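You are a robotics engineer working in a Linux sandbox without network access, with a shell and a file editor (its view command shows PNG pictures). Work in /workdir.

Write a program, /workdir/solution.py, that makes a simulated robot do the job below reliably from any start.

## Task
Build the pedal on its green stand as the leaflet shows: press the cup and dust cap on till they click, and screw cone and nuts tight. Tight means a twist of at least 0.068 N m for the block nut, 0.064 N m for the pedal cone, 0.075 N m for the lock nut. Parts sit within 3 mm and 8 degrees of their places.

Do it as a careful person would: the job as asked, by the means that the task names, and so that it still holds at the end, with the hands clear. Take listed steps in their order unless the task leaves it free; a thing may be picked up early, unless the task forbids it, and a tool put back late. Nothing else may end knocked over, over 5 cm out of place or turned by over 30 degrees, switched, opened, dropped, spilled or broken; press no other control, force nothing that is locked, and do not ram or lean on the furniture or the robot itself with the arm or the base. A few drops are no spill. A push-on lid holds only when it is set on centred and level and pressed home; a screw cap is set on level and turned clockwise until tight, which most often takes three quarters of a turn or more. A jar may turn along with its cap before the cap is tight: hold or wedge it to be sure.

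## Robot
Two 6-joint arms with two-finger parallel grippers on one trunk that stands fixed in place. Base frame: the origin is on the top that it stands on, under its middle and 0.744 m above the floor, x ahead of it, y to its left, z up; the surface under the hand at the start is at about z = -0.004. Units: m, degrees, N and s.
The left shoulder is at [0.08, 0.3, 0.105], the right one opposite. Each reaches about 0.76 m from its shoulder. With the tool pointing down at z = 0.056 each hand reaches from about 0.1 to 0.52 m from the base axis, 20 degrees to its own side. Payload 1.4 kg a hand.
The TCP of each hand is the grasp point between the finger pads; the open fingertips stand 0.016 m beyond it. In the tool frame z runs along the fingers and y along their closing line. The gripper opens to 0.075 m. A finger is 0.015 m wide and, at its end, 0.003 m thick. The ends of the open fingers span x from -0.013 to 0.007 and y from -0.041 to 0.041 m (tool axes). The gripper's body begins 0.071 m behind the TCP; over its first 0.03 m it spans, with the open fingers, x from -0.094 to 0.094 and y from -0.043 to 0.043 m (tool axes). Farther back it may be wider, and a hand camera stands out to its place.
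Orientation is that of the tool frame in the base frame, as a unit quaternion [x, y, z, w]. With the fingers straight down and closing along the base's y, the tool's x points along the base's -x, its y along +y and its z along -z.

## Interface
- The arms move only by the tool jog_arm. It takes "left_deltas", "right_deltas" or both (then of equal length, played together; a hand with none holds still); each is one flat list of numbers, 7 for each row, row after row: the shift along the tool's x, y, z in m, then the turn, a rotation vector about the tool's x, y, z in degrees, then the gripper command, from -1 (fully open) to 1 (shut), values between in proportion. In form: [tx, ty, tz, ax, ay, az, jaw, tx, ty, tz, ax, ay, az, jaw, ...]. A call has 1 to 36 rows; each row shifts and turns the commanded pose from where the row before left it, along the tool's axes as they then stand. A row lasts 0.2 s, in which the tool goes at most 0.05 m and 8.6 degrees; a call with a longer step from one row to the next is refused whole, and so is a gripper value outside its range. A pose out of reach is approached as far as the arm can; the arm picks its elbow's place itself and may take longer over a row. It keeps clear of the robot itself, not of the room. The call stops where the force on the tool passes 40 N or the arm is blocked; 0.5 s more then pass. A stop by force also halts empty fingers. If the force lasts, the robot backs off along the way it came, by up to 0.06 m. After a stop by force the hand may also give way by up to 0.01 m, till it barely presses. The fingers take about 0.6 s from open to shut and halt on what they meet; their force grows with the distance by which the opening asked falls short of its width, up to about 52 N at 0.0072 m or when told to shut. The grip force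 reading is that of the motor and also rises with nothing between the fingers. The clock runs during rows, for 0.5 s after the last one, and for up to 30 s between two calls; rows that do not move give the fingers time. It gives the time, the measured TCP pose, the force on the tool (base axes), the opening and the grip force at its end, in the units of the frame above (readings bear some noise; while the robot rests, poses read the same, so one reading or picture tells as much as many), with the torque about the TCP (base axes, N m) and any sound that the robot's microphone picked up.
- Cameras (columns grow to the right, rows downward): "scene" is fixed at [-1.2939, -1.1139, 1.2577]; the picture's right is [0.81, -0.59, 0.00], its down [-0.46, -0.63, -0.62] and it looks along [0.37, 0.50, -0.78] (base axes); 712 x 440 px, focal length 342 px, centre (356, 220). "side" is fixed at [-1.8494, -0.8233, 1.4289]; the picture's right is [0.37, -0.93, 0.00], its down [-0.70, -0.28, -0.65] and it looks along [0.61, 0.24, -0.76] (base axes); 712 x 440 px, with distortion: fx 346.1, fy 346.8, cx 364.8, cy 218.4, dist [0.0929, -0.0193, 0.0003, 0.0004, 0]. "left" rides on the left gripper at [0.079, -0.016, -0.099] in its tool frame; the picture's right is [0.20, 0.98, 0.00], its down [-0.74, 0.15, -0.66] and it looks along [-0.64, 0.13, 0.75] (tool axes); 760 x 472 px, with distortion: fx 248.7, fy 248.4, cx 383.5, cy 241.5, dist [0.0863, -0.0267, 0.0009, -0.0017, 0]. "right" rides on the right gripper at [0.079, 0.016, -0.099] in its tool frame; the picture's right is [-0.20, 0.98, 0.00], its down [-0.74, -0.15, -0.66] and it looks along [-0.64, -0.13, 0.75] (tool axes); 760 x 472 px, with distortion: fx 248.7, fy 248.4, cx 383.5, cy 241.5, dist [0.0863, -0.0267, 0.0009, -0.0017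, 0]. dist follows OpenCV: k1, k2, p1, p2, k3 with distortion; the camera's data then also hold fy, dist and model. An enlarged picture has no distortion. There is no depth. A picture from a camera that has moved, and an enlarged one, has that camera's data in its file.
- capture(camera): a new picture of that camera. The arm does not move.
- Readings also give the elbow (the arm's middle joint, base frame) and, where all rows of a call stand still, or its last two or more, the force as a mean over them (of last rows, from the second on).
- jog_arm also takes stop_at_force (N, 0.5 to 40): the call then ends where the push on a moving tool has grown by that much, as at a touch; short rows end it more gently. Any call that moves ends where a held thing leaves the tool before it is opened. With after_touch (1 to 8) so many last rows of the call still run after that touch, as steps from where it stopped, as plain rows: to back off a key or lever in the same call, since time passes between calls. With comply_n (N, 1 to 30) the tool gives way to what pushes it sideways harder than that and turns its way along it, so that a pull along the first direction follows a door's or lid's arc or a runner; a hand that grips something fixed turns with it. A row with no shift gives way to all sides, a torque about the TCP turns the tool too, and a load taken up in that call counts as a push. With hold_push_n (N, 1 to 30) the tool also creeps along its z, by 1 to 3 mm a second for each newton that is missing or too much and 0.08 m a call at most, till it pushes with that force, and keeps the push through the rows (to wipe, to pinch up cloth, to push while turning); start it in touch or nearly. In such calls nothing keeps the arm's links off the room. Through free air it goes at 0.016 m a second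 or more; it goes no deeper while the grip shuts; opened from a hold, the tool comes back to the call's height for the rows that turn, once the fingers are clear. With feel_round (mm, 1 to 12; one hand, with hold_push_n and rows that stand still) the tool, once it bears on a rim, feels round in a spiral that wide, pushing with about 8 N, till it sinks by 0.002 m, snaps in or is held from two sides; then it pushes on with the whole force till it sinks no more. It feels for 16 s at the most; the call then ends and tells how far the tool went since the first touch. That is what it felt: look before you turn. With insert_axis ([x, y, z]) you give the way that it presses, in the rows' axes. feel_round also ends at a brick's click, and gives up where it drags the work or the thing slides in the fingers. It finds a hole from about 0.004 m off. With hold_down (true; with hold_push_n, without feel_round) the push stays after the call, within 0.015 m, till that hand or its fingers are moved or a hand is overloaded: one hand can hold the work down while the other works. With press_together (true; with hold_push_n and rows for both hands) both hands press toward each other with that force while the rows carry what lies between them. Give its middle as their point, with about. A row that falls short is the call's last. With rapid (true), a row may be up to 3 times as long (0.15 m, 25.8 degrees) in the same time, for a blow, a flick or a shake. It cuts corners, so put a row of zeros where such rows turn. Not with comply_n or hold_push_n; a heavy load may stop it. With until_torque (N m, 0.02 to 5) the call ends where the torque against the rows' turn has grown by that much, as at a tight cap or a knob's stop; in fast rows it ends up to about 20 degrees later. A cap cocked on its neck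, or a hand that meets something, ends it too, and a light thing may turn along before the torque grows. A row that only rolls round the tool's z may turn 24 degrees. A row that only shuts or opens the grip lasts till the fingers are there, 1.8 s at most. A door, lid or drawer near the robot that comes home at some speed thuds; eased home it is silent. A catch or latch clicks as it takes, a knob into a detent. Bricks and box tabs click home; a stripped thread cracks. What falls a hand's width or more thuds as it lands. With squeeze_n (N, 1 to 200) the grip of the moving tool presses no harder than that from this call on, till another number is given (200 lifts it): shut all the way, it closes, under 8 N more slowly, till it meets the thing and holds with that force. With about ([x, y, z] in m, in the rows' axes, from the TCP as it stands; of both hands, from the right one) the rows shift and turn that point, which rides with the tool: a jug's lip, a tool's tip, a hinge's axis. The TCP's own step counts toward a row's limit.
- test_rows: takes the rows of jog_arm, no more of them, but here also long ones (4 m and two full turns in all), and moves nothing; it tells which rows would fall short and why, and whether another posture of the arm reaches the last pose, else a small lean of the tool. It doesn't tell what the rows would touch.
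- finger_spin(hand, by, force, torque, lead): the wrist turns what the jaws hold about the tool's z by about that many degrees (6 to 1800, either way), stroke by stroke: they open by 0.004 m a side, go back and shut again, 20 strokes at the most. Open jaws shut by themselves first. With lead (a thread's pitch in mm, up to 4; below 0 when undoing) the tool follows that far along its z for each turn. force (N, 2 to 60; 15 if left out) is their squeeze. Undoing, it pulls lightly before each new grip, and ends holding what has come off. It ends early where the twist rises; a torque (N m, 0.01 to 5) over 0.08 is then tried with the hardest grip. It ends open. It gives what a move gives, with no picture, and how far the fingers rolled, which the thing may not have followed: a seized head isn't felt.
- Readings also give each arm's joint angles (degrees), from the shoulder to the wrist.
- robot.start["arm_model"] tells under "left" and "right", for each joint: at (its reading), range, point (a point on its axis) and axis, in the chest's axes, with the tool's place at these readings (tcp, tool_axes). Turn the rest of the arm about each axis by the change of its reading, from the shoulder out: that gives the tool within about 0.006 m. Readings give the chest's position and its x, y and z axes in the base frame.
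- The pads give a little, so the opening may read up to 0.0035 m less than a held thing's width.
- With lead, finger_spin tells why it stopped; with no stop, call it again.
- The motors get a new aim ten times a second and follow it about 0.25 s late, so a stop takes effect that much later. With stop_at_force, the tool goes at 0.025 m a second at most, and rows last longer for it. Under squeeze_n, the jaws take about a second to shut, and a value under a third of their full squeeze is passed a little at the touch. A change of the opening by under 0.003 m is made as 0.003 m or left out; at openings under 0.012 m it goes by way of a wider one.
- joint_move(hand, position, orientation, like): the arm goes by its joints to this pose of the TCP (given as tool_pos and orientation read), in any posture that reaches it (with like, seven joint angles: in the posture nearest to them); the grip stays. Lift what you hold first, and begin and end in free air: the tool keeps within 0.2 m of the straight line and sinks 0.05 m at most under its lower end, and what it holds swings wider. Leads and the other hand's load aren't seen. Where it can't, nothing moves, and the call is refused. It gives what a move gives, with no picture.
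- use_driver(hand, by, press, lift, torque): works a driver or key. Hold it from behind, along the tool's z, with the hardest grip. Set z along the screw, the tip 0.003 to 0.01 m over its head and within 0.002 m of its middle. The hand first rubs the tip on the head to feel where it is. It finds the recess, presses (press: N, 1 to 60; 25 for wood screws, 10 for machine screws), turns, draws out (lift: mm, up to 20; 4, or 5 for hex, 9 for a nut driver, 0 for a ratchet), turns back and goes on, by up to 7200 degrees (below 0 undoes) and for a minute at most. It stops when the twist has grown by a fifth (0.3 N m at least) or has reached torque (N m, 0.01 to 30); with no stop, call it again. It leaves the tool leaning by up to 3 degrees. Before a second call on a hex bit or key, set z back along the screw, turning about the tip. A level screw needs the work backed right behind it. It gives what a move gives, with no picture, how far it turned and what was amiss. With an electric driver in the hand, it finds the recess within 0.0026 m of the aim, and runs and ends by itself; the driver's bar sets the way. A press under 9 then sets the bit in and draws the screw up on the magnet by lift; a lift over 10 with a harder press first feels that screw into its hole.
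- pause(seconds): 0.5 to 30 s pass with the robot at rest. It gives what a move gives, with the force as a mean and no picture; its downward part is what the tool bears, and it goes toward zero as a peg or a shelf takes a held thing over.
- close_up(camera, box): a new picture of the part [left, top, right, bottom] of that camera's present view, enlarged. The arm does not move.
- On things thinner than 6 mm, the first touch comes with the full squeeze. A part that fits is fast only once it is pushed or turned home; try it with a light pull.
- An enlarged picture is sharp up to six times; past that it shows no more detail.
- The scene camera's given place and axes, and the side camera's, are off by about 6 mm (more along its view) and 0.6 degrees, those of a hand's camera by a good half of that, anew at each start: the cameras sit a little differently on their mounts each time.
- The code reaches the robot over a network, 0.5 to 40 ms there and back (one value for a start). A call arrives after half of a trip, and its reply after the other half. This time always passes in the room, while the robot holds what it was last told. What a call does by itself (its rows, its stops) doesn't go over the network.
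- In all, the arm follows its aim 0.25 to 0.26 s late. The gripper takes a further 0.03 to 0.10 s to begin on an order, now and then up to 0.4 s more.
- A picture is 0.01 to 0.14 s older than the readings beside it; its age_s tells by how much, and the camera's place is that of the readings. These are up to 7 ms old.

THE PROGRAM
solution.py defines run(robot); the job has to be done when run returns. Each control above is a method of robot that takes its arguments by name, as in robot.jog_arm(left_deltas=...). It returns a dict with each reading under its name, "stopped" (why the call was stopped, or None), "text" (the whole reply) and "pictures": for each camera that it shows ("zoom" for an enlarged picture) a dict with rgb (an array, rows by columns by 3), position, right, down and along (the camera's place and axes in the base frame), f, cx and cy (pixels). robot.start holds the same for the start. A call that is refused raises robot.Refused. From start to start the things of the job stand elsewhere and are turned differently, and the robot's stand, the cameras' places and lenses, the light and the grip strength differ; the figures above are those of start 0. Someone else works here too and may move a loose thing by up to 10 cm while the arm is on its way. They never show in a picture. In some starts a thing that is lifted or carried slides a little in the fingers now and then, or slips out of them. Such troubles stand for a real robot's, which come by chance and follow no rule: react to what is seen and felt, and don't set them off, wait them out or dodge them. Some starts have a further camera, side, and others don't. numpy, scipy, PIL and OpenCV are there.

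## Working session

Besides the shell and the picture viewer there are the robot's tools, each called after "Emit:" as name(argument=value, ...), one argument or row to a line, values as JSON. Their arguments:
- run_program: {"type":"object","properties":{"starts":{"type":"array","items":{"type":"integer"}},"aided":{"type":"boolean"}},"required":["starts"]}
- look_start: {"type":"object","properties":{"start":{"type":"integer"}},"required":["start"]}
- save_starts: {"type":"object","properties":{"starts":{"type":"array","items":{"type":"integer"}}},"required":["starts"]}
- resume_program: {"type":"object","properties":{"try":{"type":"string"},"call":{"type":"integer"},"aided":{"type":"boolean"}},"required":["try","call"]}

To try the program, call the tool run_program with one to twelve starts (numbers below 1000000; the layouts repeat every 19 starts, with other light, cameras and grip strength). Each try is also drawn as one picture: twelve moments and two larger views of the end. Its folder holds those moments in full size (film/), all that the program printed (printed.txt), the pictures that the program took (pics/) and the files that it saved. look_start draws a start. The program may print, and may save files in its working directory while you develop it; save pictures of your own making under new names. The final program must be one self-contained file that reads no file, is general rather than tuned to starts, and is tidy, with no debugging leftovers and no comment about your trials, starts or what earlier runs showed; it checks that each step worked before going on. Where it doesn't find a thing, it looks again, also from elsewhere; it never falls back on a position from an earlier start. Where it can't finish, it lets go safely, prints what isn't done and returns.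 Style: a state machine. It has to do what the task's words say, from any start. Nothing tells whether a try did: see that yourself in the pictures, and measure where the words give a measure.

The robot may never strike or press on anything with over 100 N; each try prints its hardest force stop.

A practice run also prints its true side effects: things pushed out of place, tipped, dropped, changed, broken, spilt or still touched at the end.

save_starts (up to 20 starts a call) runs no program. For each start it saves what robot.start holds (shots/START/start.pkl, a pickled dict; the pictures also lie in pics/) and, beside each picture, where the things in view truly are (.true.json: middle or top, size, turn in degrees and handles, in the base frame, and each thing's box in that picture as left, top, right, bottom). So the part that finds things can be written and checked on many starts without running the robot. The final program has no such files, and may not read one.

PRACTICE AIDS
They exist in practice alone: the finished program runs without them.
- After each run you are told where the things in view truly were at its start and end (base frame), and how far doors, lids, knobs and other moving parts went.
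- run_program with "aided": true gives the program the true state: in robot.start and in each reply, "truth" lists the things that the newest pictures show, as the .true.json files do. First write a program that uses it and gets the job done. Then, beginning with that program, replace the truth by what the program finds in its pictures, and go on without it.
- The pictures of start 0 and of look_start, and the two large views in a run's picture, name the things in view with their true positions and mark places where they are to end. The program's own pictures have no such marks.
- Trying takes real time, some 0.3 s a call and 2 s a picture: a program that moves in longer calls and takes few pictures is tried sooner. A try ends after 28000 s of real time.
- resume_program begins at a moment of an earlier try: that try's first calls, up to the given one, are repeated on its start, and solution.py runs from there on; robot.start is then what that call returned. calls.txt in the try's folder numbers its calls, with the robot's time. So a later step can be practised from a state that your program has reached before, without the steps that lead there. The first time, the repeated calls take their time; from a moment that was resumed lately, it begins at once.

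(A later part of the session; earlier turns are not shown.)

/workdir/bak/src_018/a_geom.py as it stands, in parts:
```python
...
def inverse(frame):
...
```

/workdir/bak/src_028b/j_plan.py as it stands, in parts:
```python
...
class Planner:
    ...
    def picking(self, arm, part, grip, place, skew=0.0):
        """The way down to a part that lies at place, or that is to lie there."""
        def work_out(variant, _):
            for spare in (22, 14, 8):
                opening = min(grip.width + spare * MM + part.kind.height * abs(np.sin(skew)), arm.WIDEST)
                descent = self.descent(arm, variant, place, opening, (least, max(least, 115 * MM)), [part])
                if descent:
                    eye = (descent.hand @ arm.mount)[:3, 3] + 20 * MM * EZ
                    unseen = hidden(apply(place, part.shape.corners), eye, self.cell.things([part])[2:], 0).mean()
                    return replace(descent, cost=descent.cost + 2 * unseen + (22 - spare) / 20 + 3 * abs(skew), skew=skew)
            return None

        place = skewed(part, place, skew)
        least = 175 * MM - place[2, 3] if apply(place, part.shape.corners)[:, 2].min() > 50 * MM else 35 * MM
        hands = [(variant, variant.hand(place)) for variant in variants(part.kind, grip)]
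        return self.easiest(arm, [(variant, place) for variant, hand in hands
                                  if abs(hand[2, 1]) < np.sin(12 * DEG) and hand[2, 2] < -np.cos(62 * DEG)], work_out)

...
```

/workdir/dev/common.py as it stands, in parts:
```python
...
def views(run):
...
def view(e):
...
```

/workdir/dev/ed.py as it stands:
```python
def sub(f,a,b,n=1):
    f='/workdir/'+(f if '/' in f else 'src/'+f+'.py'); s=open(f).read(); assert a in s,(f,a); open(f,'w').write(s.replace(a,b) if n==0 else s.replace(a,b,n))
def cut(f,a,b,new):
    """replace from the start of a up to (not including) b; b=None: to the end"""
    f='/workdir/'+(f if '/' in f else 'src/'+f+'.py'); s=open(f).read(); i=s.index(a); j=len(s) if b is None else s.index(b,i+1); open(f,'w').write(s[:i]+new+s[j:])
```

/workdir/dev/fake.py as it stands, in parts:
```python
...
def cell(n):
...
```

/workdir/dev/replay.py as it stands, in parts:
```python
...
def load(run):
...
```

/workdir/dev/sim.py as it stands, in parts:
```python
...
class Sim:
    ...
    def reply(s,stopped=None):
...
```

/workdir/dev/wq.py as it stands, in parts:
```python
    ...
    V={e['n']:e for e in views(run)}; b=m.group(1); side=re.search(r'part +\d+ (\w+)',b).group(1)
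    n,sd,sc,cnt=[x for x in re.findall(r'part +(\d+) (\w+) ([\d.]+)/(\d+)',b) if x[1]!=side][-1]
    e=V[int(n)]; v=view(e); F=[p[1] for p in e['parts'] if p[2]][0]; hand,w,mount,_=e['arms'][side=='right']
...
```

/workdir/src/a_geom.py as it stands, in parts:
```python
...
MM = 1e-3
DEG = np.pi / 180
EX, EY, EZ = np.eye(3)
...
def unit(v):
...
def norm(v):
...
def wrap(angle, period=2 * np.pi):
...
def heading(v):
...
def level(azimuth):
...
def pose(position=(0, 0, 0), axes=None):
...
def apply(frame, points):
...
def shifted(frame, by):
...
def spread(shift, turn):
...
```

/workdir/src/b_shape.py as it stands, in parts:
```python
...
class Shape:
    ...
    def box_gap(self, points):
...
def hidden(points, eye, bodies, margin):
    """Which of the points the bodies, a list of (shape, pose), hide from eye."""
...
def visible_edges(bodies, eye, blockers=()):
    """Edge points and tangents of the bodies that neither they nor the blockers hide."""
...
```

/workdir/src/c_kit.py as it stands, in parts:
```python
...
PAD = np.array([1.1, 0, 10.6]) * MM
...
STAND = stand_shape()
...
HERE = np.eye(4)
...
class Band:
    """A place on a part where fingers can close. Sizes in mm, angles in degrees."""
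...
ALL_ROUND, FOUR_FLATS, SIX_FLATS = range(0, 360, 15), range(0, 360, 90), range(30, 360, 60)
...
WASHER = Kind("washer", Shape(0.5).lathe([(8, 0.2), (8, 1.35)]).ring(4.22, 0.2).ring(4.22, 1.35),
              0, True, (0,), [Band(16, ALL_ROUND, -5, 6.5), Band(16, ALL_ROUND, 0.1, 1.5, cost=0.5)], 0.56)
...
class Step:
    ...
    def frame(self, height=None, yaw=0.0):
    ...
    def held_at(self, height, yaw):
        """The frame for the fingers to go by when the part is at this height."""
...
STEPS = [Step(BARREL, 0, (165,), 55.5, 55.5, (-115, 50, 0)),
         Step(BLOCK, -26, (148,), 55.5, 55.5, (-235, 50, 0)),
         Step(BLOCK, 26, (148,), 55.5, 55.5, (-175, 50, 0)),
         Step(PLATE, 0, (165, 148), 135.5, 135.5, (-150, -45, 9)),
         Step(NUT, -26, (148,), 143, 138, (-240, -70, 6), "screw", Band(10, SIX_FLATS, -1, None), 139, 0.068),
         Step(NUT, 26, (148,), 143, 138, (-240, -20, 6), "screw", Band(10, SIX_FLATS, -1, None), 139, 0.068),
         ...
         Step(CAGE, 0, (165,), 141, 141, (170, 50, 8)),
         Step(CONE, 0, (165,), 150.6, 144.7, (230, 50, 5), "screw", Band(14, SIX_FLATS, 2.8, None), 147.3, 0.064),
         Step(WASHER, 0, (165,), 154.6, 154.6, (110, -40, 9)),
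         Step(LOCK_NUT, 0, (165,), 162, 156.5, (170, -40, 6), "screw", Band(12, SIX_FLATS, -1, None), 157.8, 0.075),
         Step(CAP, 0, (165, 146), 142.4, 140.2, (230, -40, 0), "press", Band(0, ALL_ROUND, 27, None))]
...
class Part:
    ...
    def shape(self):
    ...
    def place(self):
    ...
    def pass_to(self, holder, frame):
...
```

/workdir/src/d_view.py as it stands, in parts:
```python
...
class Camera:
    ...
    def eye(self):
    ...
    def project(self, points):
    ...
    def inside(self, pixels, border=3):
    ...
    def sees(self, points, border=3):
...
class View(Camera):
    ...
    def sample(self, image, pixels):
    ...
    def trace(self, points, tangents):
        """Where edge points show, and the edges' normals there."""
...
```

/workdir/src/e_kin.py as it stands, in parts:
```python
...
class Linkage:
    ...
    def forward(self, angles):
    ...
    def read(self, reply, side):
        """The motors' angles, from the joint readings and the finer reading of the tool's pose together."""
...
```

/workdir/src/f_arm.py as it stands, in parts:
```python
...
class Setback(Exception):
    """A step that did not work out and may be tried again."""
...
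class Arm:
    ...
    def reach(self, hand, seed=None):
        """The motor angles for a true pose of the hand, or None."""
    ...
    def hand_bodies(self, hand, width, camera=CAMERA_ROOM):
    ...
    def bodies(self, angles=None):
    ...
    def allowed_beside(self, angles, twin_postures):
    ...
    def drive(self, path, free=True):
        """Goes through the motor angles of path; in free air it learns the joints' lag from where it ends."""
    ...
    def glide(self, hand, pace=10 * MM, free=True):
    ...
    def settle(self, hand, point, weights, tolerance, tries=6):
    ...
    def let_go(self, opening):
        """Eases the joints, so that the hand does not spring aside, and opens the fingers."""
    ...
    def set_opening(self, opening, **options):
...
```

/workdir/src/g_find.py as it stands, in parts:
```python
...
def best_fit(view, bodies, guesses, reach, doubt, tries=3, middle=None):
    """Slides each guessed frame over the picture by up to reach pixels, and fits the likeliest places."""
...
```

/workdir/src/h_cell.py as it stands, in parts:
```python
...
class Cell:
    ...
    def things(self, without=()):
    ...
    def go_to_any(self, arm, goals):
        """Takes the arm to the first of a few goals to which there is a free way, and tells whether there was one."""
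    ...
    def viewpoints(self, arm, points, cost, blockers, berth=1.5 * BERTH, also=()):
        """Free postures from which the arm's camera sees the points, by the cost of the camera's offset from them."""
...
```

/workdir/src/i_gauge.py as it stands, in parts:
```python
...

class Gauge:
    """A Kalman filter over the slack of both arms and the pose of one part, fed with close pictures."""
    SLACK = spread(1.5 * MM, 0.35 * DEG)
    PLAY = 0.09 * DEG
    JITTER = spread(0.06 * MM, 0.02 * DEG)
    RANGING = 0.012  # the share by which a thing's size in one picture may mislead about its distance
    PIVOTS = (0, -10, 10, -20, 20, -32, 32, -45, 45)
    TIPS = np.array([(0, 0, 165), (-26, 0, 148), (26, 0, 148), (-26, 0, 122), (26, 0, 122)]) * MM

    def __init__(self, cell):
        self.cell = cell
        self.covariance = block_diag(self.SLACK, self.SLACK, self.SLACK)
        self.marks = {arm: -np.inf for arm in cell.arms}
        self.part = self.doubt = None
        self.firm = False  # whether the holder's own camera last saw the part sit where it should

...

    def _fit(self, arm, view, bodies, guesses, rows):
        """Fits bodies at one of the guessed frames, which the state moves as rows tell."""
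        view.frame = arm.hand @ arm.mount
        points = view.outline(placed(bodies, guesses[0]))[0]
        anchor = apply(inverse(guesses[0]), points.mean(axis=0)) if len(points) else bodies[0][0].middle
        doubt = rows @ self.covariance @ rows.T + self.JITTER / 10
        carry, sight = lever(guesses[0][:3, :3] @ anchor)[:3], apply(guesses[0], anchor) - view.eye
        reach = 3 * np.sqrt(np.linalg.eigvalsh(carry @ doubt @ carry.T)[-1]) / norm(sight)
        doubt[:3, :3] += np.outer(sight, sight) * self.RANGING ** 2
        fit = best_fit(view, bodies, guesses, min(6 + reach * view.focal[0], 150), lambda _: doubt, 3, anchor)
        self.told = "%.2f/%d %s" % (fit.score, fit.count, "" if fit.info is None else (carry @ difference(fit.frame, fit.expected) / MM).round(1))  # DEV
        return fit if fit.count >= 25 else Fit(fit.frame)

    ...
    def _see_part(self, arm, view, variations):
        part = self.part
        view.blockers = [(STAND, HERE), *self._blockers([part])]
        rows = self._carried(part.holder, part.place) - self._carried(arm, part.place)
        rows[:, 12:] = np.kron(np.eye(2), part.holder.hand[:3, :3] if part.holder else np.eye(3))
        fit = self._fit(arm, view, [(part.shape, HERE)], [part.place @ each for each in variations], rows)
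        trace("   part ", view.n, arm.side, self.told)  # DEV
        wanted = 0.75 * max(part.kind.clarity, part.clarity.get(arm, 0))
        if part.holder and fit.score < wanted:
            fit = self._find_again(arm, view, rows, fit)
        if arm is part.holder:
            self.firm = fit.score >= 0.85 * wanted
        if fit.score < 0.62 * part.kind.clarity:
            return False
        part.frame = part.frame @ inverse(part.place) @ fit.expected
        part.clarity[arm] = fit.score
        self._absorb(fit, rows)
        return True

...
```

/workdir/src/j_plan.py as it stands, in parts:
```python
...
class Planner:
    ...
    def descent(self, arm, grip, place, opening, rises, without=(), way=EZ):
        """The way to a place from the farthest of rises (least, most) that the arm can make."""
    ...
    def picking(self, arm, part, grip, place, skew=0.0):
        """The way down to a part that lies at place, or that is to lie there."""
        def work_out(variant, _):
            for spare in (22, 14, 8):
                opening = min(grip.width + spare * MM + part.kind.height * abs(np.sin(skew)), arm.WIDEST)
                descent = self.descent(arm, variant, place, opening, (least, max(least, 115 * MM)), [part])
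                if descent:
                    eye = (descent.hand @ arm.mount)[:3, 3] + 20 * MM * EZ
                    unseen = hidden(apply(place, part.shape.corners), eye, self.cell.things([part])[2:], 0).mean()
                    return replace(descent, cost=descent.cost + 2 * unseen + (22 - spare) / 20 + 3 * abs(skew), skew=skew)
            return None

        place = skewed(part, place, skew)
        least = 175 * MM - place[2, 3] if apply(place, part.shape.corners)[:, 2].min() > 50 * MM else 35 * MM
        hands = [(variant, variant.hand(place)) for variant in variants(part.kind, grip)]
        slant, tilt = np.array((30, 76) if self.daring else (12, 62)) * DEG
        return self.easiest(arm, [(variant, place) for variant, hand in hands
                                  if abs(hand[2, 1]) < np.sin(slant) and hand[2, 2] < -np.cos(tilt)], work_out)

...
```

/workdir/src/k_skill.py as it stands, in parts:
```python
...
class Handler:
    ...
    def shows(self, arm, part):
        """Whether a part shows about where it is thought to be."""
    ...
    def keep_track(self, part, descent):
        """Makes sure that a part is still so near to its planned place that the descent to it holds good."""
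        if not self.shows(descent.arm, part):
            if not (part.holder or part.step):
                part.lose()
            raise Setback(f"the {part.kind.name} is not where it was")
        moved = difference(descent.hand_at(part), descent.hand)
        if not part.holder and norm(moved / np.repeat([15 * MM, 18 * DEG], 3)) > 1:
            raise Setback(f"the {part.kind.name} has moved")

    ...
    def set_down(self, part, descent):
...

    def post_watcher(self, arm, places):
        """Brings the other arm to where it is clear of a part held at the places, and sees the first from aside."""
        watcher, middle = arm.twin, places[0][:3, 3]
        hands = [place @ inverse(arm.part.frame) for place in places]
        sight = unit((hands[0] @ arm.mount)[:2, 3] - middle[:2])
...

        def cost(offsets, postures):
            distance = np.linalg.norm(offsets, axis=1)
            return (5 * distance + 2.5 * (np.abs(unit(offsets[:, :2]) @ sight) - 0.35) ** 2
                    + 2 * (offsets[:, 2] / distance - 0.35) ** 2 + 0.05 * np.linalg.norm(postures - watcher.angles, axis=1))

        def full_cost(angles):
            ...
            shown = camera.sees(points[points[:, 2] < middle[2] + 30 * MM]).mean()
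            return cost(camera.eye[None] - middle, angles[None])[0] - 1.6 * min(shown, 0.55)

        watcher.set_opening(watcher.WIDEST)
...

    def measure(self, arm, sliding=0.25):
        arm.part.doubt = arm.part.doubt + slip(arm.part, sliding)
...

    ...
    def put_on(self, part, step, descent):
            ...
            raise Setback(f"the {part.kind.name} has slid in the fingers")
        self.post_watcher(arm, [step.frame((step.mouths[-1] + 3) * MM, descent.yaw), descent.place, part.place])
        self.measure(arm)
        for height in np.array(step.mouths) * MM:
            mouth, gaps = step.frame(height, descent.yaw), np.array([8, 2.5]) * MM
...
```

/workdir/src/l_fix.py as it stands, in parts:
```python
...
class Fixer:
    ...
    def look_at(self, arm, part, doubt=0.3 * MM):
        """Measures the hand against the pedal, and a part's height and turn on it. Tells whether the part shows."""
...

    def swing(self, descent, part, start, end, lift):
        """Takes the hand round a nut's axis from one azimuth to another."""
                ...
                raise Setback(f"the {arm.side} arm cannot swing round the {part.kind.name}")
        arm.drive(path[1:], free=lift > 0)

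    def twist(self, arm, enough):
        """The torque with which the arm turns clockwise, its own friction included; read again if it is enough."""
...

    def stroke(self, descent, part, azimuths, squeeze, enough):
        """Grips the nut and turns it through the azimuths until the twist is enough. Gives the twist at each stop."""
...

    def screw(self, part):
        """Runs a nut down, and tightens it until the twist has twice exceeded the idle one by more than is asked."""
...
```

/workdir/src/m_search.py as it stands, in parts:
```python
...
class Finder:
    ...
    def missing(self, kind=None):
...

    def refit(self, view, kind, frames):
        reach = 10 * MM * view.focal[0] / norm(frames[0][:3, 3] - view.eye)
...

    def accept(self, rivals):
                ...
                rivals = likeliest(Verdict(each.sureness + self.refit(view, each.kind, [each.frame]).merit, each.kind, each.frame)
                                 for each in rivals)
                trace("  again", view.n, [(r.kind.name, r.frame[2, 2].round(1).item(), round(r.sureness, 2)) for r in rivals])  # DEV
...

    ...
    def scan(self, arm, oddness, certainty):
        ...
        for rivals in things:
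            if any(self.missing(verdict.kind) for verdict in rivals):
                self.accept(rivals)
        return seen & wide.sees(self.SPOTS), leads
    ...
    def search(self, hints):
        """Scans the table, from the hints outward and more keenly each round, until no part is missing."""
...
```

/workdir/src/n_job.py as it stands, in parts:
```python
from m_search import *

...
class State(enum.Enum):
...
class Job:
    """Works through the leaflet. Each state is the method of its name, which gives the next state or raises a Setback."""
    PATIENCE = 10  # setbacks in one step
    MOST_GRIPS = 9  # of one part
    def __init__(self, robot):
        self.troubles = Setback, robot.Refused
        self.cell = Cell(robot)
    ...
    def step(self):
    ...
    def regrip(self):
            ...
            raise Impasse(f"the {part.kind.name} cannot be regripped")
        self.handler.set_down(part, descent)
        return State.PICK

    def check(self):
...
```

View /workdir/pics/m.png

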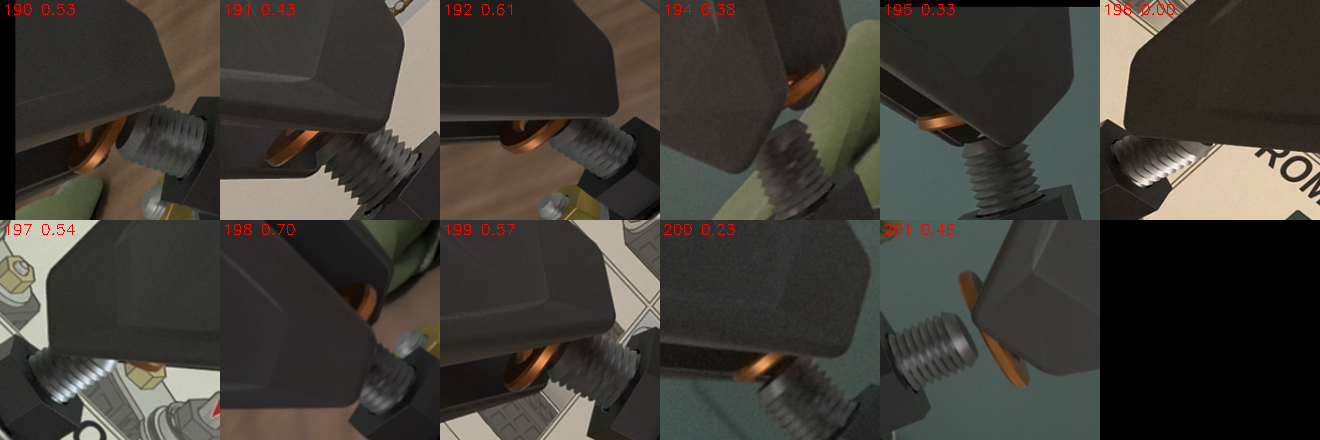

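```bash
cd /workdir/dev && cat replay.py | head -20; cat > /tmp/e.py <<'E'
from ed import *
# fixer
sub('c_kit','Band(10, SIX_FLATS, -1, None), 139,','Band(10, SIX_FLATS, -1, None), 139.8,',0)
sub('c_kit','Band(14, SIX_FLATS, 2.8, None), 147.3','Band(14, SIX_FLATS, 3.5, None), 148')
sub('c_kit','157.8, 0.075','158.2, 0.075')
cut('l_fix','    def stroke(','    def screw(','''    def seize(self, descent, part, azimuth, squeeze):
        """Closes the fingers on a nut, higher up if they meet the wider thing under it. Gives how much higher."""
        arm = descent.arm
        for lift in np.array([0, 1, 2]) * MM:
            hand = shifted(descent.grip.hand(part.step.held_at(part.frame[2, 3], azimuth)), lift * EZ)
            arm.settle(hand, apply(hand, PAD), self.AT_NUT, 0.9 * MM, 3)
            arm.set_opening(0, squeeze_n=squeeze)
            trace("  shut", round(azimuth / DEG), arm.width, arm.reply[arm.side + "_grip_force"], "LIFTED" if lift else "")  # DEV
            if self.spans(descent):
                return lift
            arm.let_go(descent.opening)
            arm.glide(shifted(hand, 1.5 * MM * EZ))
            self.look_at(arm, part)
        raise Setback(f"the fingers are not on the {part.kind.name}")

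    def spans(self, descent):
        """Whether the shut fingers stand as wide as the nut is, across its flats or its corners."""
        return 0.8 < descent.arm.width / descent.grip.width < 1.16

    def stroke(self, descent, part, azimuths, squeeze, enough):
        """Grips the nut and turns it through the azimuths until the twist is enough. Gives the twist at each stop."""
        arm, lift, twists = descent.arm, self.seize(descent, part, azimuths[0], squeeze), []
        for start, end in itertools.pairwise(azimuths):
            self.swing(descent, part, start, end, lift - 0.5 * MM, free=False)
            twists.append(self.twist(arm, enough))
            trace("  turned", round(end / DEG), arm.width, arm.reply[arm.side + "_grip_force"], twists[-1])  # DEV
            if twists[-1] > enough or not self.spans(descent):
                break
        arm.let_go(descent.opening)
        return twists

''')
sub('l_fix','def swing(self, descent, part, start, end, lift):','def swing(self, descent, part, start, end, lift, free=True):')
sub('l_fix','arm.drive(path[1:], free=lift > 0)','arm.drive(path[1:], free=free)')
sub('n_job','PATIENCE = 10','PATIENCE = 14')
sub('n_job','self.troubles = Setback, robot.Refused','self.troubles = Setback, robot.Refused, ValueError')
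sub('n_job','''        self.handler.set_down(part, descent)
        return State.PICK''','''        self.handler.set_down(part, descent)
        self.planner.daring = False
        return State.PICK''')
# gauge
sub('i_gauge','def _fit(self, arm, view, bodies, guesses, rows):','def _fit(self, arm, view, bodies, guesses, rows, ranging=RANGING):')
sub('i_gauge','np.outer(sight, sight) * self.RANGING ** 2','np.outer(sight, sight) * ranging ** 2')
sub('i_gauge','''about its distance
''','''about its distance
    OWN_RANGING = 0.2  # for a small part in the camera's own hand, where every picture misleads alike
''')
sub('i_gauge','''        fit = self._fit(arm, view, [(part.shape, HERE)], [part.place @ each for each in variations], rows)
''','''        ranging = self.OWN_RANGING if arm is part.holder and part.shape.radius < 12 * MM else self.RANGING
        fit = self._fit(arm, view, [(part.shape, HERE)], [part.place @ each for each in variations], rows, ranging)
''')
E
PYTHONPATH=. python3 /tmp/e.py; sed -n '/^def best_fit/,$p' ../src/d_view.py; grep -n "def best_fit" -A22 ../src/*.py | head -40; sed -n '/def leading/,/def let_go/p' ../src/f_arm.py
```

```text
"""replay.py kindregex mode run..: the Gauge on the recorded pictures of PUT_ON, against the truth"""
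from common import *
import re,io,i_gauge,a_geom
exec(open('rec.py').read().split('class _P')[1].join(['class _P','']).split('def tweak')[0])
def load(run):
    f=sorted(glob.glob(f'/workdir/runs/{run}/ck*.pkl'),key=lambda f:int(re.search(r'ck(\d+)',f)[1]))[0]
    return unpack(open(f,'rb').read(),None)
def episodes(run,pat):
    out=[];cur=None
    for l in open(f'/workdir/runs/{run}/log.txt'):
        m=re.search(r'== (\w+) (.*)',l)
        if m:
            cur=[m[2],[],[]] if m[1]=='PUT_ON' and re.search(pat,m[2]) else None
            if cur: out.append(cur)
        m=re.match(r' +part +(\d+)',l)
        if m and cur: cur[2].append(int(m[1]))
        if cur and (l.startswith('  at') or l.startswith('  hold')): cur[1].append(cur[2]); cur[2]=[]
    return [(k,g) for k,g,_ in out if len(g)>2]
def replay(run,pat,verbose=False):
    job=load(run); c=job.cell; V={};S=None
../src/g_find.py:18:def best_fit(view, bodies, guesses, reach, doubt, tries=3, middle=None):
../src/g_find.py-19-    """Slides each guessed frame over the picture by up to reach pixels, and fits the likeliest places."""
../src/g_find.py-20-    middle = bodies[0][0].middle if middle is None else middle
../src/g_find.py-21-    pixels = max(shape.radius for shape, _ in bodies) * view.focal[0] / norm(apply(guesses[0], middle) - view.eye)
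../src/g_find.py-22-    cell = int(np.clip(round(pixels / 35), 2, 4))
../src/g_find.py-23-    places = [(score, guess, swung(view, guess, apply(guess, middle), shift)) for guess in guesses
../src/g_find.py-24-              for score, shift in view.slide(placed(bodies, guess), reach, cell, tries)]
../src/g_find.py-25-    places.sort(key=lambda place: -place[0])
../src/g_find.py-26-    fits = [fit_edges([view], bodies, frame, doubt(guess), guess, (2.5 * cell, 2 * cell, 4, 3, 2))
../src/g_find.py-27-            for _, guess, frame in places[:tries]]
../src/g_find.py-28-    best = max(fits, key=lambda fit: fit.merit, default=Fit(guesses[0]))
../src/g_find.py-29-    if best.score == 0:
../src/g_find.py-30-        return best
../src/g_find.py-31-    loosened = fit_edges([view], bodies, best.frame, doubt(best.expected), best.expected, (7 * cell, 4 * cell, 2 * cell, 4, 2))
../src/g_find.py-32-    return max(best, loosened, key=lambda fit: fit.merit)
../src/g_find.py-33-
../src/g_find.py-34-
../src/g_find.py-35-def find_stand(view):
../src/g_find.py-36-    """The best fit of the stand to the greenest patches of a picture whose camera is placed in the base frame."""
../src/g_find.py-37-    green = cv2.medianBlur(view.tone[..., 2] - 0.3 * view.tone[..., 1], 5)
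../src/g_find.py-38-    usual, most = np.percentile(green, [80, 99.9])
../src/g_find.py-39-    best = Fit(HERE)
../src/g_find.py-40-    for share in (0.5, 0.7, 0.3):
    def leading(self, path):
        """Aims that lead each joint along path by the lag that its friction causes, and each joint's last way."""
        aims, way = [], np.zeros(6)
        for before, angles in zip([self.angles, *path], path):
            way = np.clip(way + (angles - before) / (0.04 * DEG), -1, 1)
            aims.append(angles + (self.lag[0] * (1 - way) + self.lag[1] * (1 + way)) / 2)
        return aims, way

    def drive(self, path, free=True):
        """Goes through the motor angles of path; in free air it learns the joints' lag from where it ends."""
        aims, way = self.leading(path)
        brisk = sweep(path[-1] - [self.angles, *path][-2]) > 15 * MM
        stopped = self.command(aims + aims[-1:] * (3 if brisk and free else 1))
        if stopped:
            raise Setback(f"the {self.side} arm was stopped: {stopped}")
        if free and np.abs(self.aim - self.angles).max() > self.MOST_LAG:
            self.rest()
            if np.abs(self.aim - self.angles).max() > self.MOST_LAG:
                trace("  short", self.aim / DEG, self.angles / DEG)  # DEV
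                self.aim, self.adrift = self.angles, True
                raise Setback(f"the {self.side} arm has fallen short")
        lag = self.aim - self.angles
        for joint in np.nonzero(free & (np.abs(way) == 1) & (np.abs(lag) < 2.2 * DEG))[0]:
            row = int(way[joint] > 0)
            self.lag[row, joint] += np.clip(0.2 * (lag[joint] - self.lag[row, joint]), -0.07 * DEG, 0.07 * DEG)

    def line(self, start, end, seed, pace):
        """Motor angles that take the hand straight from start to end by pace a row, or None."""
        twist, path = difference(end, start), []
        count = int(max(norm(twist[:3]), 0.15 * norm(twist[3:])) / pace) + 1
        for k in range(1, count + 1):
            path.append(self.reach(nudged(start, twist * k / count), path[-1] if path else seed))
            if path[-1] is None:
                return None
        return path

    def glide(self, hand, pace=10 * MM, free=True):
        path = self.line(self.hand, hand, self.angles, pace)
        if path is None or free and sweep(path[-1] - self.angles) > 25 * MM and not self.allows(path):
            raise Setback(f"the {self.side} arm cannot reach")
        self.drive(path, free)

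    def nudge(self, hand, point, weights, free=True):
        """One small move toward a pose, by those joints that spoil least with their scatter at the point."""
        carry = weights @ lever(point - self.hand[:3, 3])
        error, effects = carry @ difference(hand, self.hand), carry @ self.real.jacobian(self.angles)[1]
        choices = []
        for used in itertools.product((0, 1), repeat=6):
            columns = effects * used
            step = np.linalg.solve(columns.T @ columns + 1e-5 * np.eye(6), columns.T @ error)
            if any(used):
                choices.append((norm(columns @ step - error) ** 2 + norm(columns * self.STEP_SCATTER) ** 2, step))
        self.drive([self.angles + min(choices, key=lambda choice: choice[0])[1]], free)

    def miss(self, hand, point, weights):
        return norm(weights @ lever(point - self.hand[:3, 3]) @ difference(hand, self.hand))

    def settle(self, hand, point, weights, tolerance, tries=6):
        for _ in range(tries):
            if self.miss(hand, point, weights) < tolerance:
                break
            self.nudge(hand, point, weights)

    def rest(self):
        self._take(self.robot.pause(seconds=0.5))

    def let_go(self, opening):
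```

```bash
cd /workdir/dev && cat > /tmp/q.py <<'E'
from common import *
import re,glob
for f in sorted(glob.glob('/workdir/runs/031*/log.txt')+glob.glob('/workdir/runs/028*/log.txt')+glob.glob('/workdir/runs/027*/log.txt')):
    run=f.split('/')[-2]; t=open(f).read(); V=None; out=[]
    for name in ('washer','cone'):
      for m in re.finditer(r'== CHECK washer\n(.*?)(?=\n\[)' if name=='washer' else r'== FIX cone\n(.*?)(?=\n\[)',t,re.S):
        V=V or {e['n']:e for e in views(run)}
        L=re.findall(r'part +(\d+) (\w+) ([\d.]+)',m.group(1))
        for n,s,sc in (L[:4] if name=='washer' else L[-1:]):
            e=V[int(n)]; v=view(e); F=pose((0,0,.1546))
            v.blockers+=[(STAND,HERE)]
            fit=best_fit(v,[(WASHER.shape,HERE)],[F],6+v.focal[0]*.004/norm(v.eye-F[:3,3]),lambda _:spread(np.array([1,1,2])*MM,np.array([2,2,5])*DEG)); F=fit.frame
            ring=np.array([level(a) for a in np.arange(24)*np.pi/12])
            def tones(p):
                p=apply(F,p*MM); p=p[~hidden(p,v.eye,[(STAND,HERE),(WASHER.shape,F)],0)]
                return v.sample(v.tone,v.project(p)[None])[0][:,1]
            w=tones(np.vstack([6.2*ring+1.45*EZ,8.1*ring+.75*EZ]))
            sp=v.sample(v.tone,v.project(apply(F,np.outer(np.linspace(5,9,9),EZ)*MM))[None])[0][:,1]
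            out.append('%s%s:%.2f %.2f/%.2f s%.2f |'%(name[0],s[0],fit.score,*np.percentile(w,[50,75]),np.median(sp)))
    print(run[-3:],' '.join(out).replace('0.','.'))
E
PYTHONPATH=.:$PYTHONPATH python3 /tmp/q.py
```

```text
t16 wl:.55 .50/.85 s.04 | wr:.68 .98/1.04 s.02 | cl:.31 .02/.03 s.03 |
t21 wl:.79 .85/.89 s-.02 | wr:.60 .57/.84 s-.04 | cl:.44 -.02/.03 s-.11 |
t23 wl:.77 1.09/1.14 s.23 | wr:.71 .76/1.01 s.04 | cl:.31 .20/.28 s.18 |
t29 wl:.69 .65/.97 s.05 | wr:.76 .98/1.03 s.01 | cl:.28 .04/.12 s.02 |
t44 wl:.73 .76/.99 s.03 | wr:.77 .99/1.03 s.06 | cl:.36 .06/.08 s.03 | cl:.33 .05/.07 s.03 |
t45 wl:.82 .88/.95 s.03 | wr:.79 1.00/1.04 s-.05 | cl:.31 .02/.54 s.02 |
t49 wl:.62 .34/.78 s-.01 | wr:.71 .92/.97 s.05 | cl:.33 -.04/.02 s-.05 |
t52 wl:.74 .94/1.01 s.10 | wr:.57 .74/.99 s.03 | cl:.28 .08/.18 s.12 |
t53 wl:.75 .79/.85 s-.05 | wr:.65 .68/.90 s.00 | cl:.35 -.03/.28 s-.09 |
t60 wl:.76 .92/.96 s.11 | wr:.60 .91/1.02 s.13 | cl:.34 .07/.16 s.07 |
t66 wl:.74 .92/.99 s.07 | wr:.63 .81/.99 s.06 | cl:.34 .06/.11 s.06 |
t89 wl:.73 .91/.94 s.05 | wr:.62 .69/.91 s.05 | cl:.39 .03/.07 s.01 |
190 wl:.81 .88/.92 s.04 | wr:.66 .75/.99 s-.01 | cl:.38 .00/.02 s-.01 |
191 wl:.71 .94/.97 s.08 | wr:.66 .80/.98 s.11 | cl:.38 .09/.13 s.07 | cl:.32 .10/.12 s.06 | cl:.33 .10/.15 s.07 | cl:.35 .05/.10 s.07 |
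192 wl:.75 .94/.98 s.11 | wr:.69 .78/.95 s-.02 | cl:.30 .11/.34 s.07 |
194 wl:.77 .92/1.05 s.12 | wr:.58 .83/1.00 s.11 | cl:.26 .11/.34 s.11 |
195 wl:.79 .82/.86 s-.03 | wr:.55 .80/.92 s.04 | cl:.36 -.03/.22 s-.11 |
196 wl:.79 .97/1.17 s.22 | wr:.71 .88/1.09 s.11 | cl:.41 .25/.26 s.27 |
197 wl:.70 .76/.97 s.02 | wr:.72 .97/1.07 s.03 | cl:.31 .01/.07 s.00 |
198 wl:.77 .78/.86 s-.03 | wr:.73 .72/.95 s-.05 | cl:.32 -.02/.05 s-.07 |
199 wl:.77 .91/1.00 s.04 | wr:.69 .75/.95 s.05 | cl:.27 .06/.09 s.03 |
200 wl:.31 .03/.06 s-.02 | wr:.29 -.01/.01 s.02 | wl:.31 .04/.06 s-.02 | wr:.28 -.02/.02 s.03 | cl:.32 .01/.28 s-.03 |
201 wl:.82 1.00/1.04 s.10 | wr:.62 .80/.97 s-.00 | cl:.33 .10/.14 s.09 |
204 
```

```bash
cd /workdir/dev && cat > /tmp/e.py <<'E'
from ed import *
sub('i_gauge','''class Gauge:
''','''def coppery(view, frame):
    """Whether the washer's colour shows at frame; by its outline alone, the bare cone can pass for it."""
    rings = [radius * level(turn * DEG) + z * EZ for radius, z in ((6.2, 1.45), (8.1, 0.75)) for turn in ALL_ROUND]
    points = apply(frame, np.array(rings) * MM)
    pixels = view.project(points[~hidden(points, view.eye, [(STAND, HERE), (WASHER.shape, frame)], 0)])
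    return len(pixels) > 0 and np.percentile(view.sample(view.tone, pixels[None])[0, :, 1], 65) > 0.5


class Gauge:
''')
sub('i_gauge','''        if fit.score < 0.62 * part.kind.clarity:
''','''        if fit.score < 0.62 * part.kind.clarity or part.step and part.kind is WASHER and not coppery(view, fit.frame):
''')
cut('k_skill','    def post_watcher(','    def measure(','''    def post_watcher(self, arm, places, shunned):
        """Brings the other arm to where it is clear of a part held at the places, and sees the first from aside.

        Its camera keeps away from the shunned spots."""
        watcher, middle = arm.twin, places[0][:3, 3]
        hands = [place @ inverse(arm.part.frame) for place in places]
        sight = unit((hands[0] @ arm.mount)[:2, 3] - middle[:2])
        stations = [angles for angles in map(arm.reach, hands) if angles is not None]
        worker = [body for angles in stations for body in arm.bodies(angles)[:7]]
        ahead = 0.6 if arm.part.kind.swivels else 0.35  # from right beside them, the fingers hide a thin part

        def cost(offsets, postures):
            distance = np.linalg.norm(offsets, axis=1)
            return (5 * distance + 2.5 * (np.abs(unit(offsets[:, :2]) @ sight) - ahead) ** 2
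                    + 2 * (offsets[:, 2] / distance - 0.35) ** 2 + 0.05 * np.linalg.norm(postures - watcher.angles, axis=1)
                    + sum(unit(offsets) @ unit(spot - middle) > np.cos(16 * DEG) for spot in shunned))

        def full_cost(angles):
            camera = watcher.camera(watcher.real.forward(angles), self.cell.things()[2:] + worker[:7])
            points = visible_edges([(arm.part.shape, places[0])], camera.eye)[0]
            shown = camera.sees(points[points[:, 2] < middle[2] + 30 * MM]).mean()
            return cost(camera.eye[None] - middle, angles[None])[0] - 2.2 * np.sqrt(min(shown, 0.55))

        watcher.set_opening(watcher.WIDEST)
        points = middle + np.array([(0, 0, -16), (14, 0, 0), (-14, 0, 0), (0, 14, 0), (0, -14, 0), (0, 0, 20)]) * MM
        postures = (angles for angles in self.cell.viewpoints(watcher, points, cost, self.cell.furniture + worker[2:7], also=worker)
                    if watcher.allowed_beside(angles, stations))
        self.cell.go_to_any(watcher, sorted(itertools.islice(postures, 40), key=full_cost)[self.cell.setbacks:])

''')
sub('k_skill','''        self.post_watcher(arm, [step.frame((step.mouths[-1] + 3) * MM, descent.yaw), descent.place, part.place])
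        self.measure(arm)
''','''        shunned = []
        while len(shunned) < 3:
            self.post_watcher(arm, [step.frame((step.mouths[-1] + 3) * MM, descent.yaw), descent.place, part.place], shunned)
            if any(arm.twin in self.measure(arm) for _ in range(2)):
                break
            trace("  REPOST")  # DEV
            shunned.append(arm.twin.camera().eye)
''')
sub('k_skill','''        if not self.shows(descent.arm, part):
            if not (part''','''        camera = descent.arm.camera()
        if camera.inside(camera.project(apply(part.place, part.shape.corners))).mean() < 0.4:
            return
        if not self.shows(descent.arm, part):
            if not (part''')
sub('k_skill','''"""Makes sure that a part is still so near to its planned place that the descent to it holds good."""''','''"""Makes sure, once a part is in view, that it is so near to its planned place that the descent holds good."""''')
sub('j_plan','''        slant, tilt = np.array((30, 76) if self.daring else (12, 62)) * DEG
''','''        slant = (30 if self.daring else 12) * DEG
''')
sub('j_plan','-np.cos(tilt)]','-np.cos(62 * DEG)]')
sub('j_plan','''                    return replace(descent, cost=descent.cost + 2 * unseen + (22 - spare) / 20 + 3 * abs(skew), skew=skew)''','''                    awry = abs(skew) + max(0.0, abs(descent.hand[2, 1]) - 0.1)
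                    return replace(descent, cost=descent.cost + 2 * unseen + (22 - spare) / 20 + 3 * awry, skew=skew)''')
sub('m_search','''            if any(self.missing(verdict.kind) for verdict in rivals):
''','''            if any(self.missing(verdict.kind) for verdict in rivals) and not self.taken(rivals[0]):
''')
sub('m_search','''    def refit(''','''    def taken(self, verdict):
        """Whether a part that is already known lies in the place of this one."""
        middle = apply(verdict.frame, verdict.kind.shape.middle[None])
        return any(part.shape.box_gap(apply(inverse(part.place), middle))[0] < 2 * MM
                   for part in self.cell.parts if part.frame is not None)

    def refit(''')
sub('m_search','''                                 for each in rivals)''','''                                   for each in rivals)''')
E
PYTHONPATH=. python3 /tmp/e.py; grep -n "def unit" -A4 ../src/a_geom.py; grep -n "def box_gap" -A5 ../src/b_shape.py; cat far.py; cat go
cat > /tmp/q.py <<'E'
from common import *
import re,glob
from replay import load
for name in sys.argv[1:]:
  for f in sorted(glob.glob('/workdir/runs/031*/log.txt')):
    run=f.split('/')[-2]; t=open(f).read()
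    m=re.search(r'== PUT_ON %s\n((?:(?!\n\[).)*?entering)'%name,t,re.S)
    if not m: continue
    V={e['n']:e for e in views(run)}; b=m.group(1); side=re.search(r'part +\d+ (\w+)',b).group(1)
    L=[x for x in re.findall(r'part +(\d+) (\w+) ([\d.]+)/(\d+)',b) if x[1]!=side]; e=V[int(L[0][0])]
    job=load(run); c=job.cell; arm=c.arms[side=='right']; hand,w,mount,_=e['arms'][side=='right']
    for p,st,(nm,F,h) in zip(c.parts,STEPS,e['parts']):
        p.frame=F
        if h: p.pass_to(arm,inverse(hand)@F); part=p; step=st
    arm.angles=arm.reach(hand); arm.reply[side+'_gripper_width']=w
    for a in c.arms: a.set_opening=lambda *a:0; a.allowed_beside=lambda *a:True
    got=[]; c.go_to_any=lambda a,g: got.append(g[0])
    yaw=heading(part.place[:3,0]); places=[step.frame(.168,yaw),step.frame(None,yaw),part.place]; sh=[]; out=[]
    def tell(eye):
        off=eye-places[0][:3,3]; h=places[0]@inverse(part.frame); pts=visible_edges([(part.shape,places[0])],eye)[0]
        return 'd%.0f e%.0f a%.0f s%.2f'%(norm(off)/MM,np.arcsin(unit(off)[2])/DEG,wrap(heading(off)-heading(hand[:3,0]))/DEG,1-hidden(pts,eye,arm.hand_bodies(h,w)[:3],.4*MM).mean())
    for k in range(3):
        job.handler.post_watcher(arm,places,sh); eye=arm.twin.camera(arm.twin.real.forward(got[-1])).eye; sh.append(eye); out.append(tell(eye))
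    print(run[-3:],L[0][2],L[1][2],tell(e['frame'][:3,3]),'->',' | '.join(out),flush=True)
E
PYTHONPATH=.:$PYTHONPATH python3 /tmp/q.py washer "ball cage"
```

```text
23:def unit(v):
24-    v = np.asarray(v, float)
25-    return v / np.maximum(np.linalg.norm(v, axis=-1, keepdims=True), 1e-12)
26-
27-
147:    def box_gap(self, points):
148-        return np.linalg.norm(points - np.clip(points, *self.box), axis=-1)
149-
150-    def gap(self, points, enough):
151-        """About the least distance between the points and this solid, or enough if it is more than that."""
152-        points = points[self.box_gap(points) <= max(enough, 0)]
from fake import *
for n in map(int,sys.argv[1:]):
    try: c=cell(n)
    except KeyError as e: print(n,'no',e); continue
    lf=c.backdrop[0][1]
    print(n,'L%d'%(n%19),'feet',[(a.foot/MM).round().tolist() for a in c.arms],'trunk %.0f'%(heading(c.trunk_axes[:,0])/DEG),'leaf',(lf[:2,3]/MM).round(),round(heading(lf[:3,0])/DEG))
    print('    ',' '.join('%s%s:%d'%(p.kind.name.split()[-1][:4],'(%d,%d,t%d)'%(*apply(p.frame,p.shape.middle)[:2]/MM,np.arccos(np.clip(p.frame[2,2],-1,1))/DEG) if p.kind in(BLOCK,CUP,CAP) else '',min(norm((apply(p.frame,p.shape.middle)-a.foot)[:2]) for a in c.arms)/MM) for p in c.parts))
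#!/bin/bash
# go SECONDS "N seed trouble" "N seed trouble": two stand-in runs
export OMP_NUM_THREADS=1 OPENBLAS_NUM_THREADS=1; cd /workdir/dev; T=$1; shift
for a in "$@"; do n=${a%% *}; timeout $T python3 sim.py $a > /tmp/s$n.txt 2>&1 & done; wait
for a in "$@"; do n=${a%% *}; ./st sim$n; tail -1 /tmp/s$n.txt | sed 's/np.float64//g' | cut -c1-500; done
190 0.49 0.50 d168 e18 a57 s0.37 -> d244 e9 a47 s0.45 | d275 e28 a60 s0.30 | d274 e8 a68 s0.35
191 0.38 0.35 d204 e8 a64 s0.31 -> d203 e8 a64 s0.31 | d266 e23 a140 s0.40 | d244 e20 a118 s0.22
192 0.55 0.60 d207 e22 a60 s0.39 -> d226 e8 a138 s0.36 | d245 e12 a68 s0.38 | d280 e27 a60 s0.37
194 0.36 0.38 d207 e9 a119 s0.22 -> d206 e9 a119 s0.22 | d274 e17 a69 s0.33 | d274 e27 a121 s0.21
195 0.35 0.33 d242 e6 a73 s0.31 -> d231 e9 a50 s0.42 | d244 e6 a71 s0.32 | d278 e24 a132 s0.31
196 0.79 0.68 d227 e23 a-73 s0.23 -> d270 e16 a-69 s0.28 | d268 e22 a-123 s0.19 | d259 e9 a-48 s0.45
197 0.66 0.64 d285 e18 a-77 s0.22 -> d339 e23 a-51 s0.36 | d323 e23 a-119 s0.20 | d284 e19 a-77 s0.22
198 0.60 0.66 d196 e21 a121 s0.19 -> d195 e21 a121 s0.19 | d207 e39 a126 s0.21 | d259 e24 a138 s0.33
199 0.43 0.60 d196 e15 a57 s0.35 -> d226 e12 a66 s0.30 | d266 e21 a137 s0.37 | d267 e21 a114 s0.19
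200 0.31 0.26 d218 e7 a71 s0.33 -> d219 e7 a70 s0.33 | d250 e21 a123 s0.21 | d271 e23 a145 s0.41
201 0.42 0.43 d219 e8 a88 s0.62 -> d223 e18 a140 s0.62 | d234 e22 a67 s0.46 | d281 e32 a128 s0.46
190 0.42 0.44 d255 e20 a82 s0.57 -> d244 e9 a55 s0.68 | d278 e26 a126 s0.52 | d280 e15 a71 s0.64
191 0.36 0.30 d214 e2 a121 s0.49 -> d203 e8 a58 s0.45 | d266 e23 a134 s0.48 | d244 e20 a112 s0.34
192 0.45 0.38 d228 e8 a130 s0.44 -> d247 e17 a129 s0.40 | d284 e25 a58 s0.30 | d264 e8 a74 s0.28
194 0.36 0.37 d174 e11 a126 s0.47 -> d173 e11 a126 s0.47 | d241 e33 a134 s0.44 | d225 e7 a159 s0.68Traceback (most recent call last):
  File "/tmp/q.py", line 18, in <module>
    yaw=heading(part.place[:3,0]); places=[step.frame(.168,yaw),step.frame(None,yaw),part.place]; sh=[]; out=[]
                ^^^^^^^^^^
  File "/workdir/src/c_kit.py", line 249, in place
    return self.holder.hand @ self.frame if self.holder else self.frame
           ^^^^^^^^^^^^^^^^
  File "/workdir/src/f_arm.py", line 57, in hand
    return nudged(self.real.forward(self.angles), self.slack)
                  ~~~~~~~~~~~~~~~~~^^^^^^^^^^^^^
  File "/workdir/src/e_kin.py", line 41, in forward
    return self.chain(angles)[0]
           ~~~~~~~~~~^^^^^^^^
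  File "/workdir/src/e_kin.py", line 36, in chain
    turns.append(turns[i] @ rotation(self.axes[i] * (angles[i] - self.rest[i])))
                                                     ~~~~~~^^^
TypeError: 'NoneType' object is not subscriptable
```

```bash
cd /workdir/dev && cat > /tmp/e.py <<'E'
from ed import *
sub('k_skill','''        ahead = 0.6 if arm.part.kind.swivels else 0.35  # from right beside them, the fingers hide a thin part
''','')
sub('k_skill','@ sight) - ahead)','@ sight) - 0.35)')
sub('k_skill','- 2.2 * np.sqrt(min(shown, 0.55))','- 1.6 * min(shown, 0.55)')
sub('k_skill','''"""Brings the other arm to where it is clear of a part held at the places, and sees the first from aside.

        Its camera keeps away from the shunned spots."""''','''"""Brings the other arm clear of a part held at the places, to see the first from aside, but from no shunned spot."""''')
E
PYTHONPATH=. python3 /tmp/e.py; cat plans.py; PYTHONPATH=.:$PYTHONPATH timeout 500 python3 plans.py 8 27 46 65 84 103 122 204
```

```text
"""plans.py n..: planners alone on the saved layouts"""
from fake import *
def lean(g): return round(np.degrees(np.arctan2(-g.frame[0,2],-g.frame[2,2])))
for n in map(int,sys.argv[1:]):
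    c=cell(n); P=Planner(c); out=[]
    for s in STEPS:
        t=time.time(); parts=[p for p in c.parts if p.kind is s.kind and not p.step]; b=P.building(parts[0],s); txt=''
        P.daring=False; p,d=P.fetching(parts,b)
        if d is None: P.daring=True; txt+='!'; p,d=P.fetching(parts,b)
        for k in range(4):
            if d is None: txt+='NOPICK'; break
            txt+='%s%d(%.1f)'%(d.arm.side[0],lean(d.grip),d.cost)+('[t%d s%d e%d x%d]'%(d.grip.band.turns[0],d.skew/DEG,d.below[2]/DEG,d.grip.band.x) if P.daring else ''); a=d.arm; g=upright_grip(p.kind,d.grip); p.pass_to(a,g.frame); p.band=g.band
            if P.delivering(p,s): break
            m=P.handing(a,p,grip_of(p),b)
            if m: txt+=' H>'; d=m[1]; continue
            e=P.setting_down(a,p,grip_of(p),b); txt+=' S>' if e else ' s>'; e=e or P.setting_down(a,p,grip_of(p))
            if e is None: txt+='NOSET'; break
            p.pass_to(None,e.place); p,d=P.fetching([p],b)
        else: txt+='LOOP'
        p.pass_to(None,s.frame(s.rest*MM)); p.step=s
        if s.fixing=='screw': d,span=P.turning(p); txt+=' T:'+('NONE' if d is None else '%s%d/%d'%(d.arm.side[0],lean(d.grip),span/DEG+.5))
        if s.fixing=='press': d=P.pressing(p); txt+=' P:'+('NONE' if d is None else '%s%d'%(d.arm.side[0],lean(d.grip)))
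        p.frame=s.frame(); t=time.time()-t; out.append('%s %s%s'%(s.kind.name.split()[-1],txt,' %.0fs'%t if t>15 else ''))
    print(n,' | '.join(out),flush=True)
8 barrel r60(0.9) | block l60(2.3) | block !l140(8.4)[t28 s0 e33 x8] H>r-130(1.0)[t0 s0 e102 x0] 106s | plate !l24(2.7)[t0 s0 e40 x21] H>r-138(1.4)[t0 s0 e69 x-21] 33s | nut l42(1.9) T:l45/45 | nut !l50(1.9)[t30 s0 e51 x0] T:l36/115 | cup l35(0.0) P:l28 | cage l35(0.6) | cone l35(0.0) T:l45/120 | washer l35(0.3) | nut l35(0.1) T:l45/120 | cap l35(0.4) P:l28
27 barrel r60(0.9) | block l60(2.3) | block !l138(8.9)[t28 s7 e34 x8] H>r-130(1.0)[t0 s0 e99 x0] 107s | plate !NOPICK | nut l42(2.2) T:l45/45 | nut !l50(1.8)[t30 s0 e50 x0] T:l36/115 | cup l35(0.0) P:l28 | cage l35(0.6) | cone l35(0.0) T:l45/120 | washer l35(0.3) | nut l35(0.1) T:l45/120 | cap l35(0.4) P:l28
```

Emit:
save_starts(
  starts=[209,210,211,212,213,214,215,216,217,218,219,220],
)

```text
shots/209: start.pkl, pics/000_scene.true.json, pics/000_right.true.json, pics/000_left.true.json, pics/000_side.true.json
shots/210: start.pkl, pics/000_scene.true.json, pics/000_right.true.json, pics/000_left.true.json, pics/000_side.true.json
shots/211: start.pkl, pics/000_scene.true.json, pics/000_right.true.json, pics/000_left.true.json, pics/000_side.true.json
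shots/212: start.pkl, pics/000_scene.true.json, pics/000_right.true.json, pics/000_left.true.json, pics/000_side.true.json
shots/213: start.pkl, pics/000_scene.true.json, pics/000_right.true.json, pics/000_left.true.json, pics/000_side.true.json
shots/214: start.pkl, pics/000_scene.true.json, pics/000_right.true.json, pics/000_left.true.json, pics/000_side.true.json
shots/215: start.pkl, pics/000_scene.true.json, pics/000_right.true.json, pics/000_left.true.json, pics/000_side.true.json
shots/216: start.pkl, pics/000_scene.true.json, pics/000_right.true.json, pics/000_left.true.json, pics/000_side.true.json
shots/217: start.pkl, pics/000_scene.true.json, pics/000_right.true.json, pics/000_left.true.json, pics/000_side.true.json
start 218: the simulator could not run this start; take another
shots/219: start.pkl, pics/000_scene.true.json, pics/000_right.true.json, pics/000_left.true.json, pics/000_side.true.json
shots/220: start.pkl, pics/000_scene.true.json, pics/000_right.true.json, pics/000_left.true.json, pics/000_side.true.json
```

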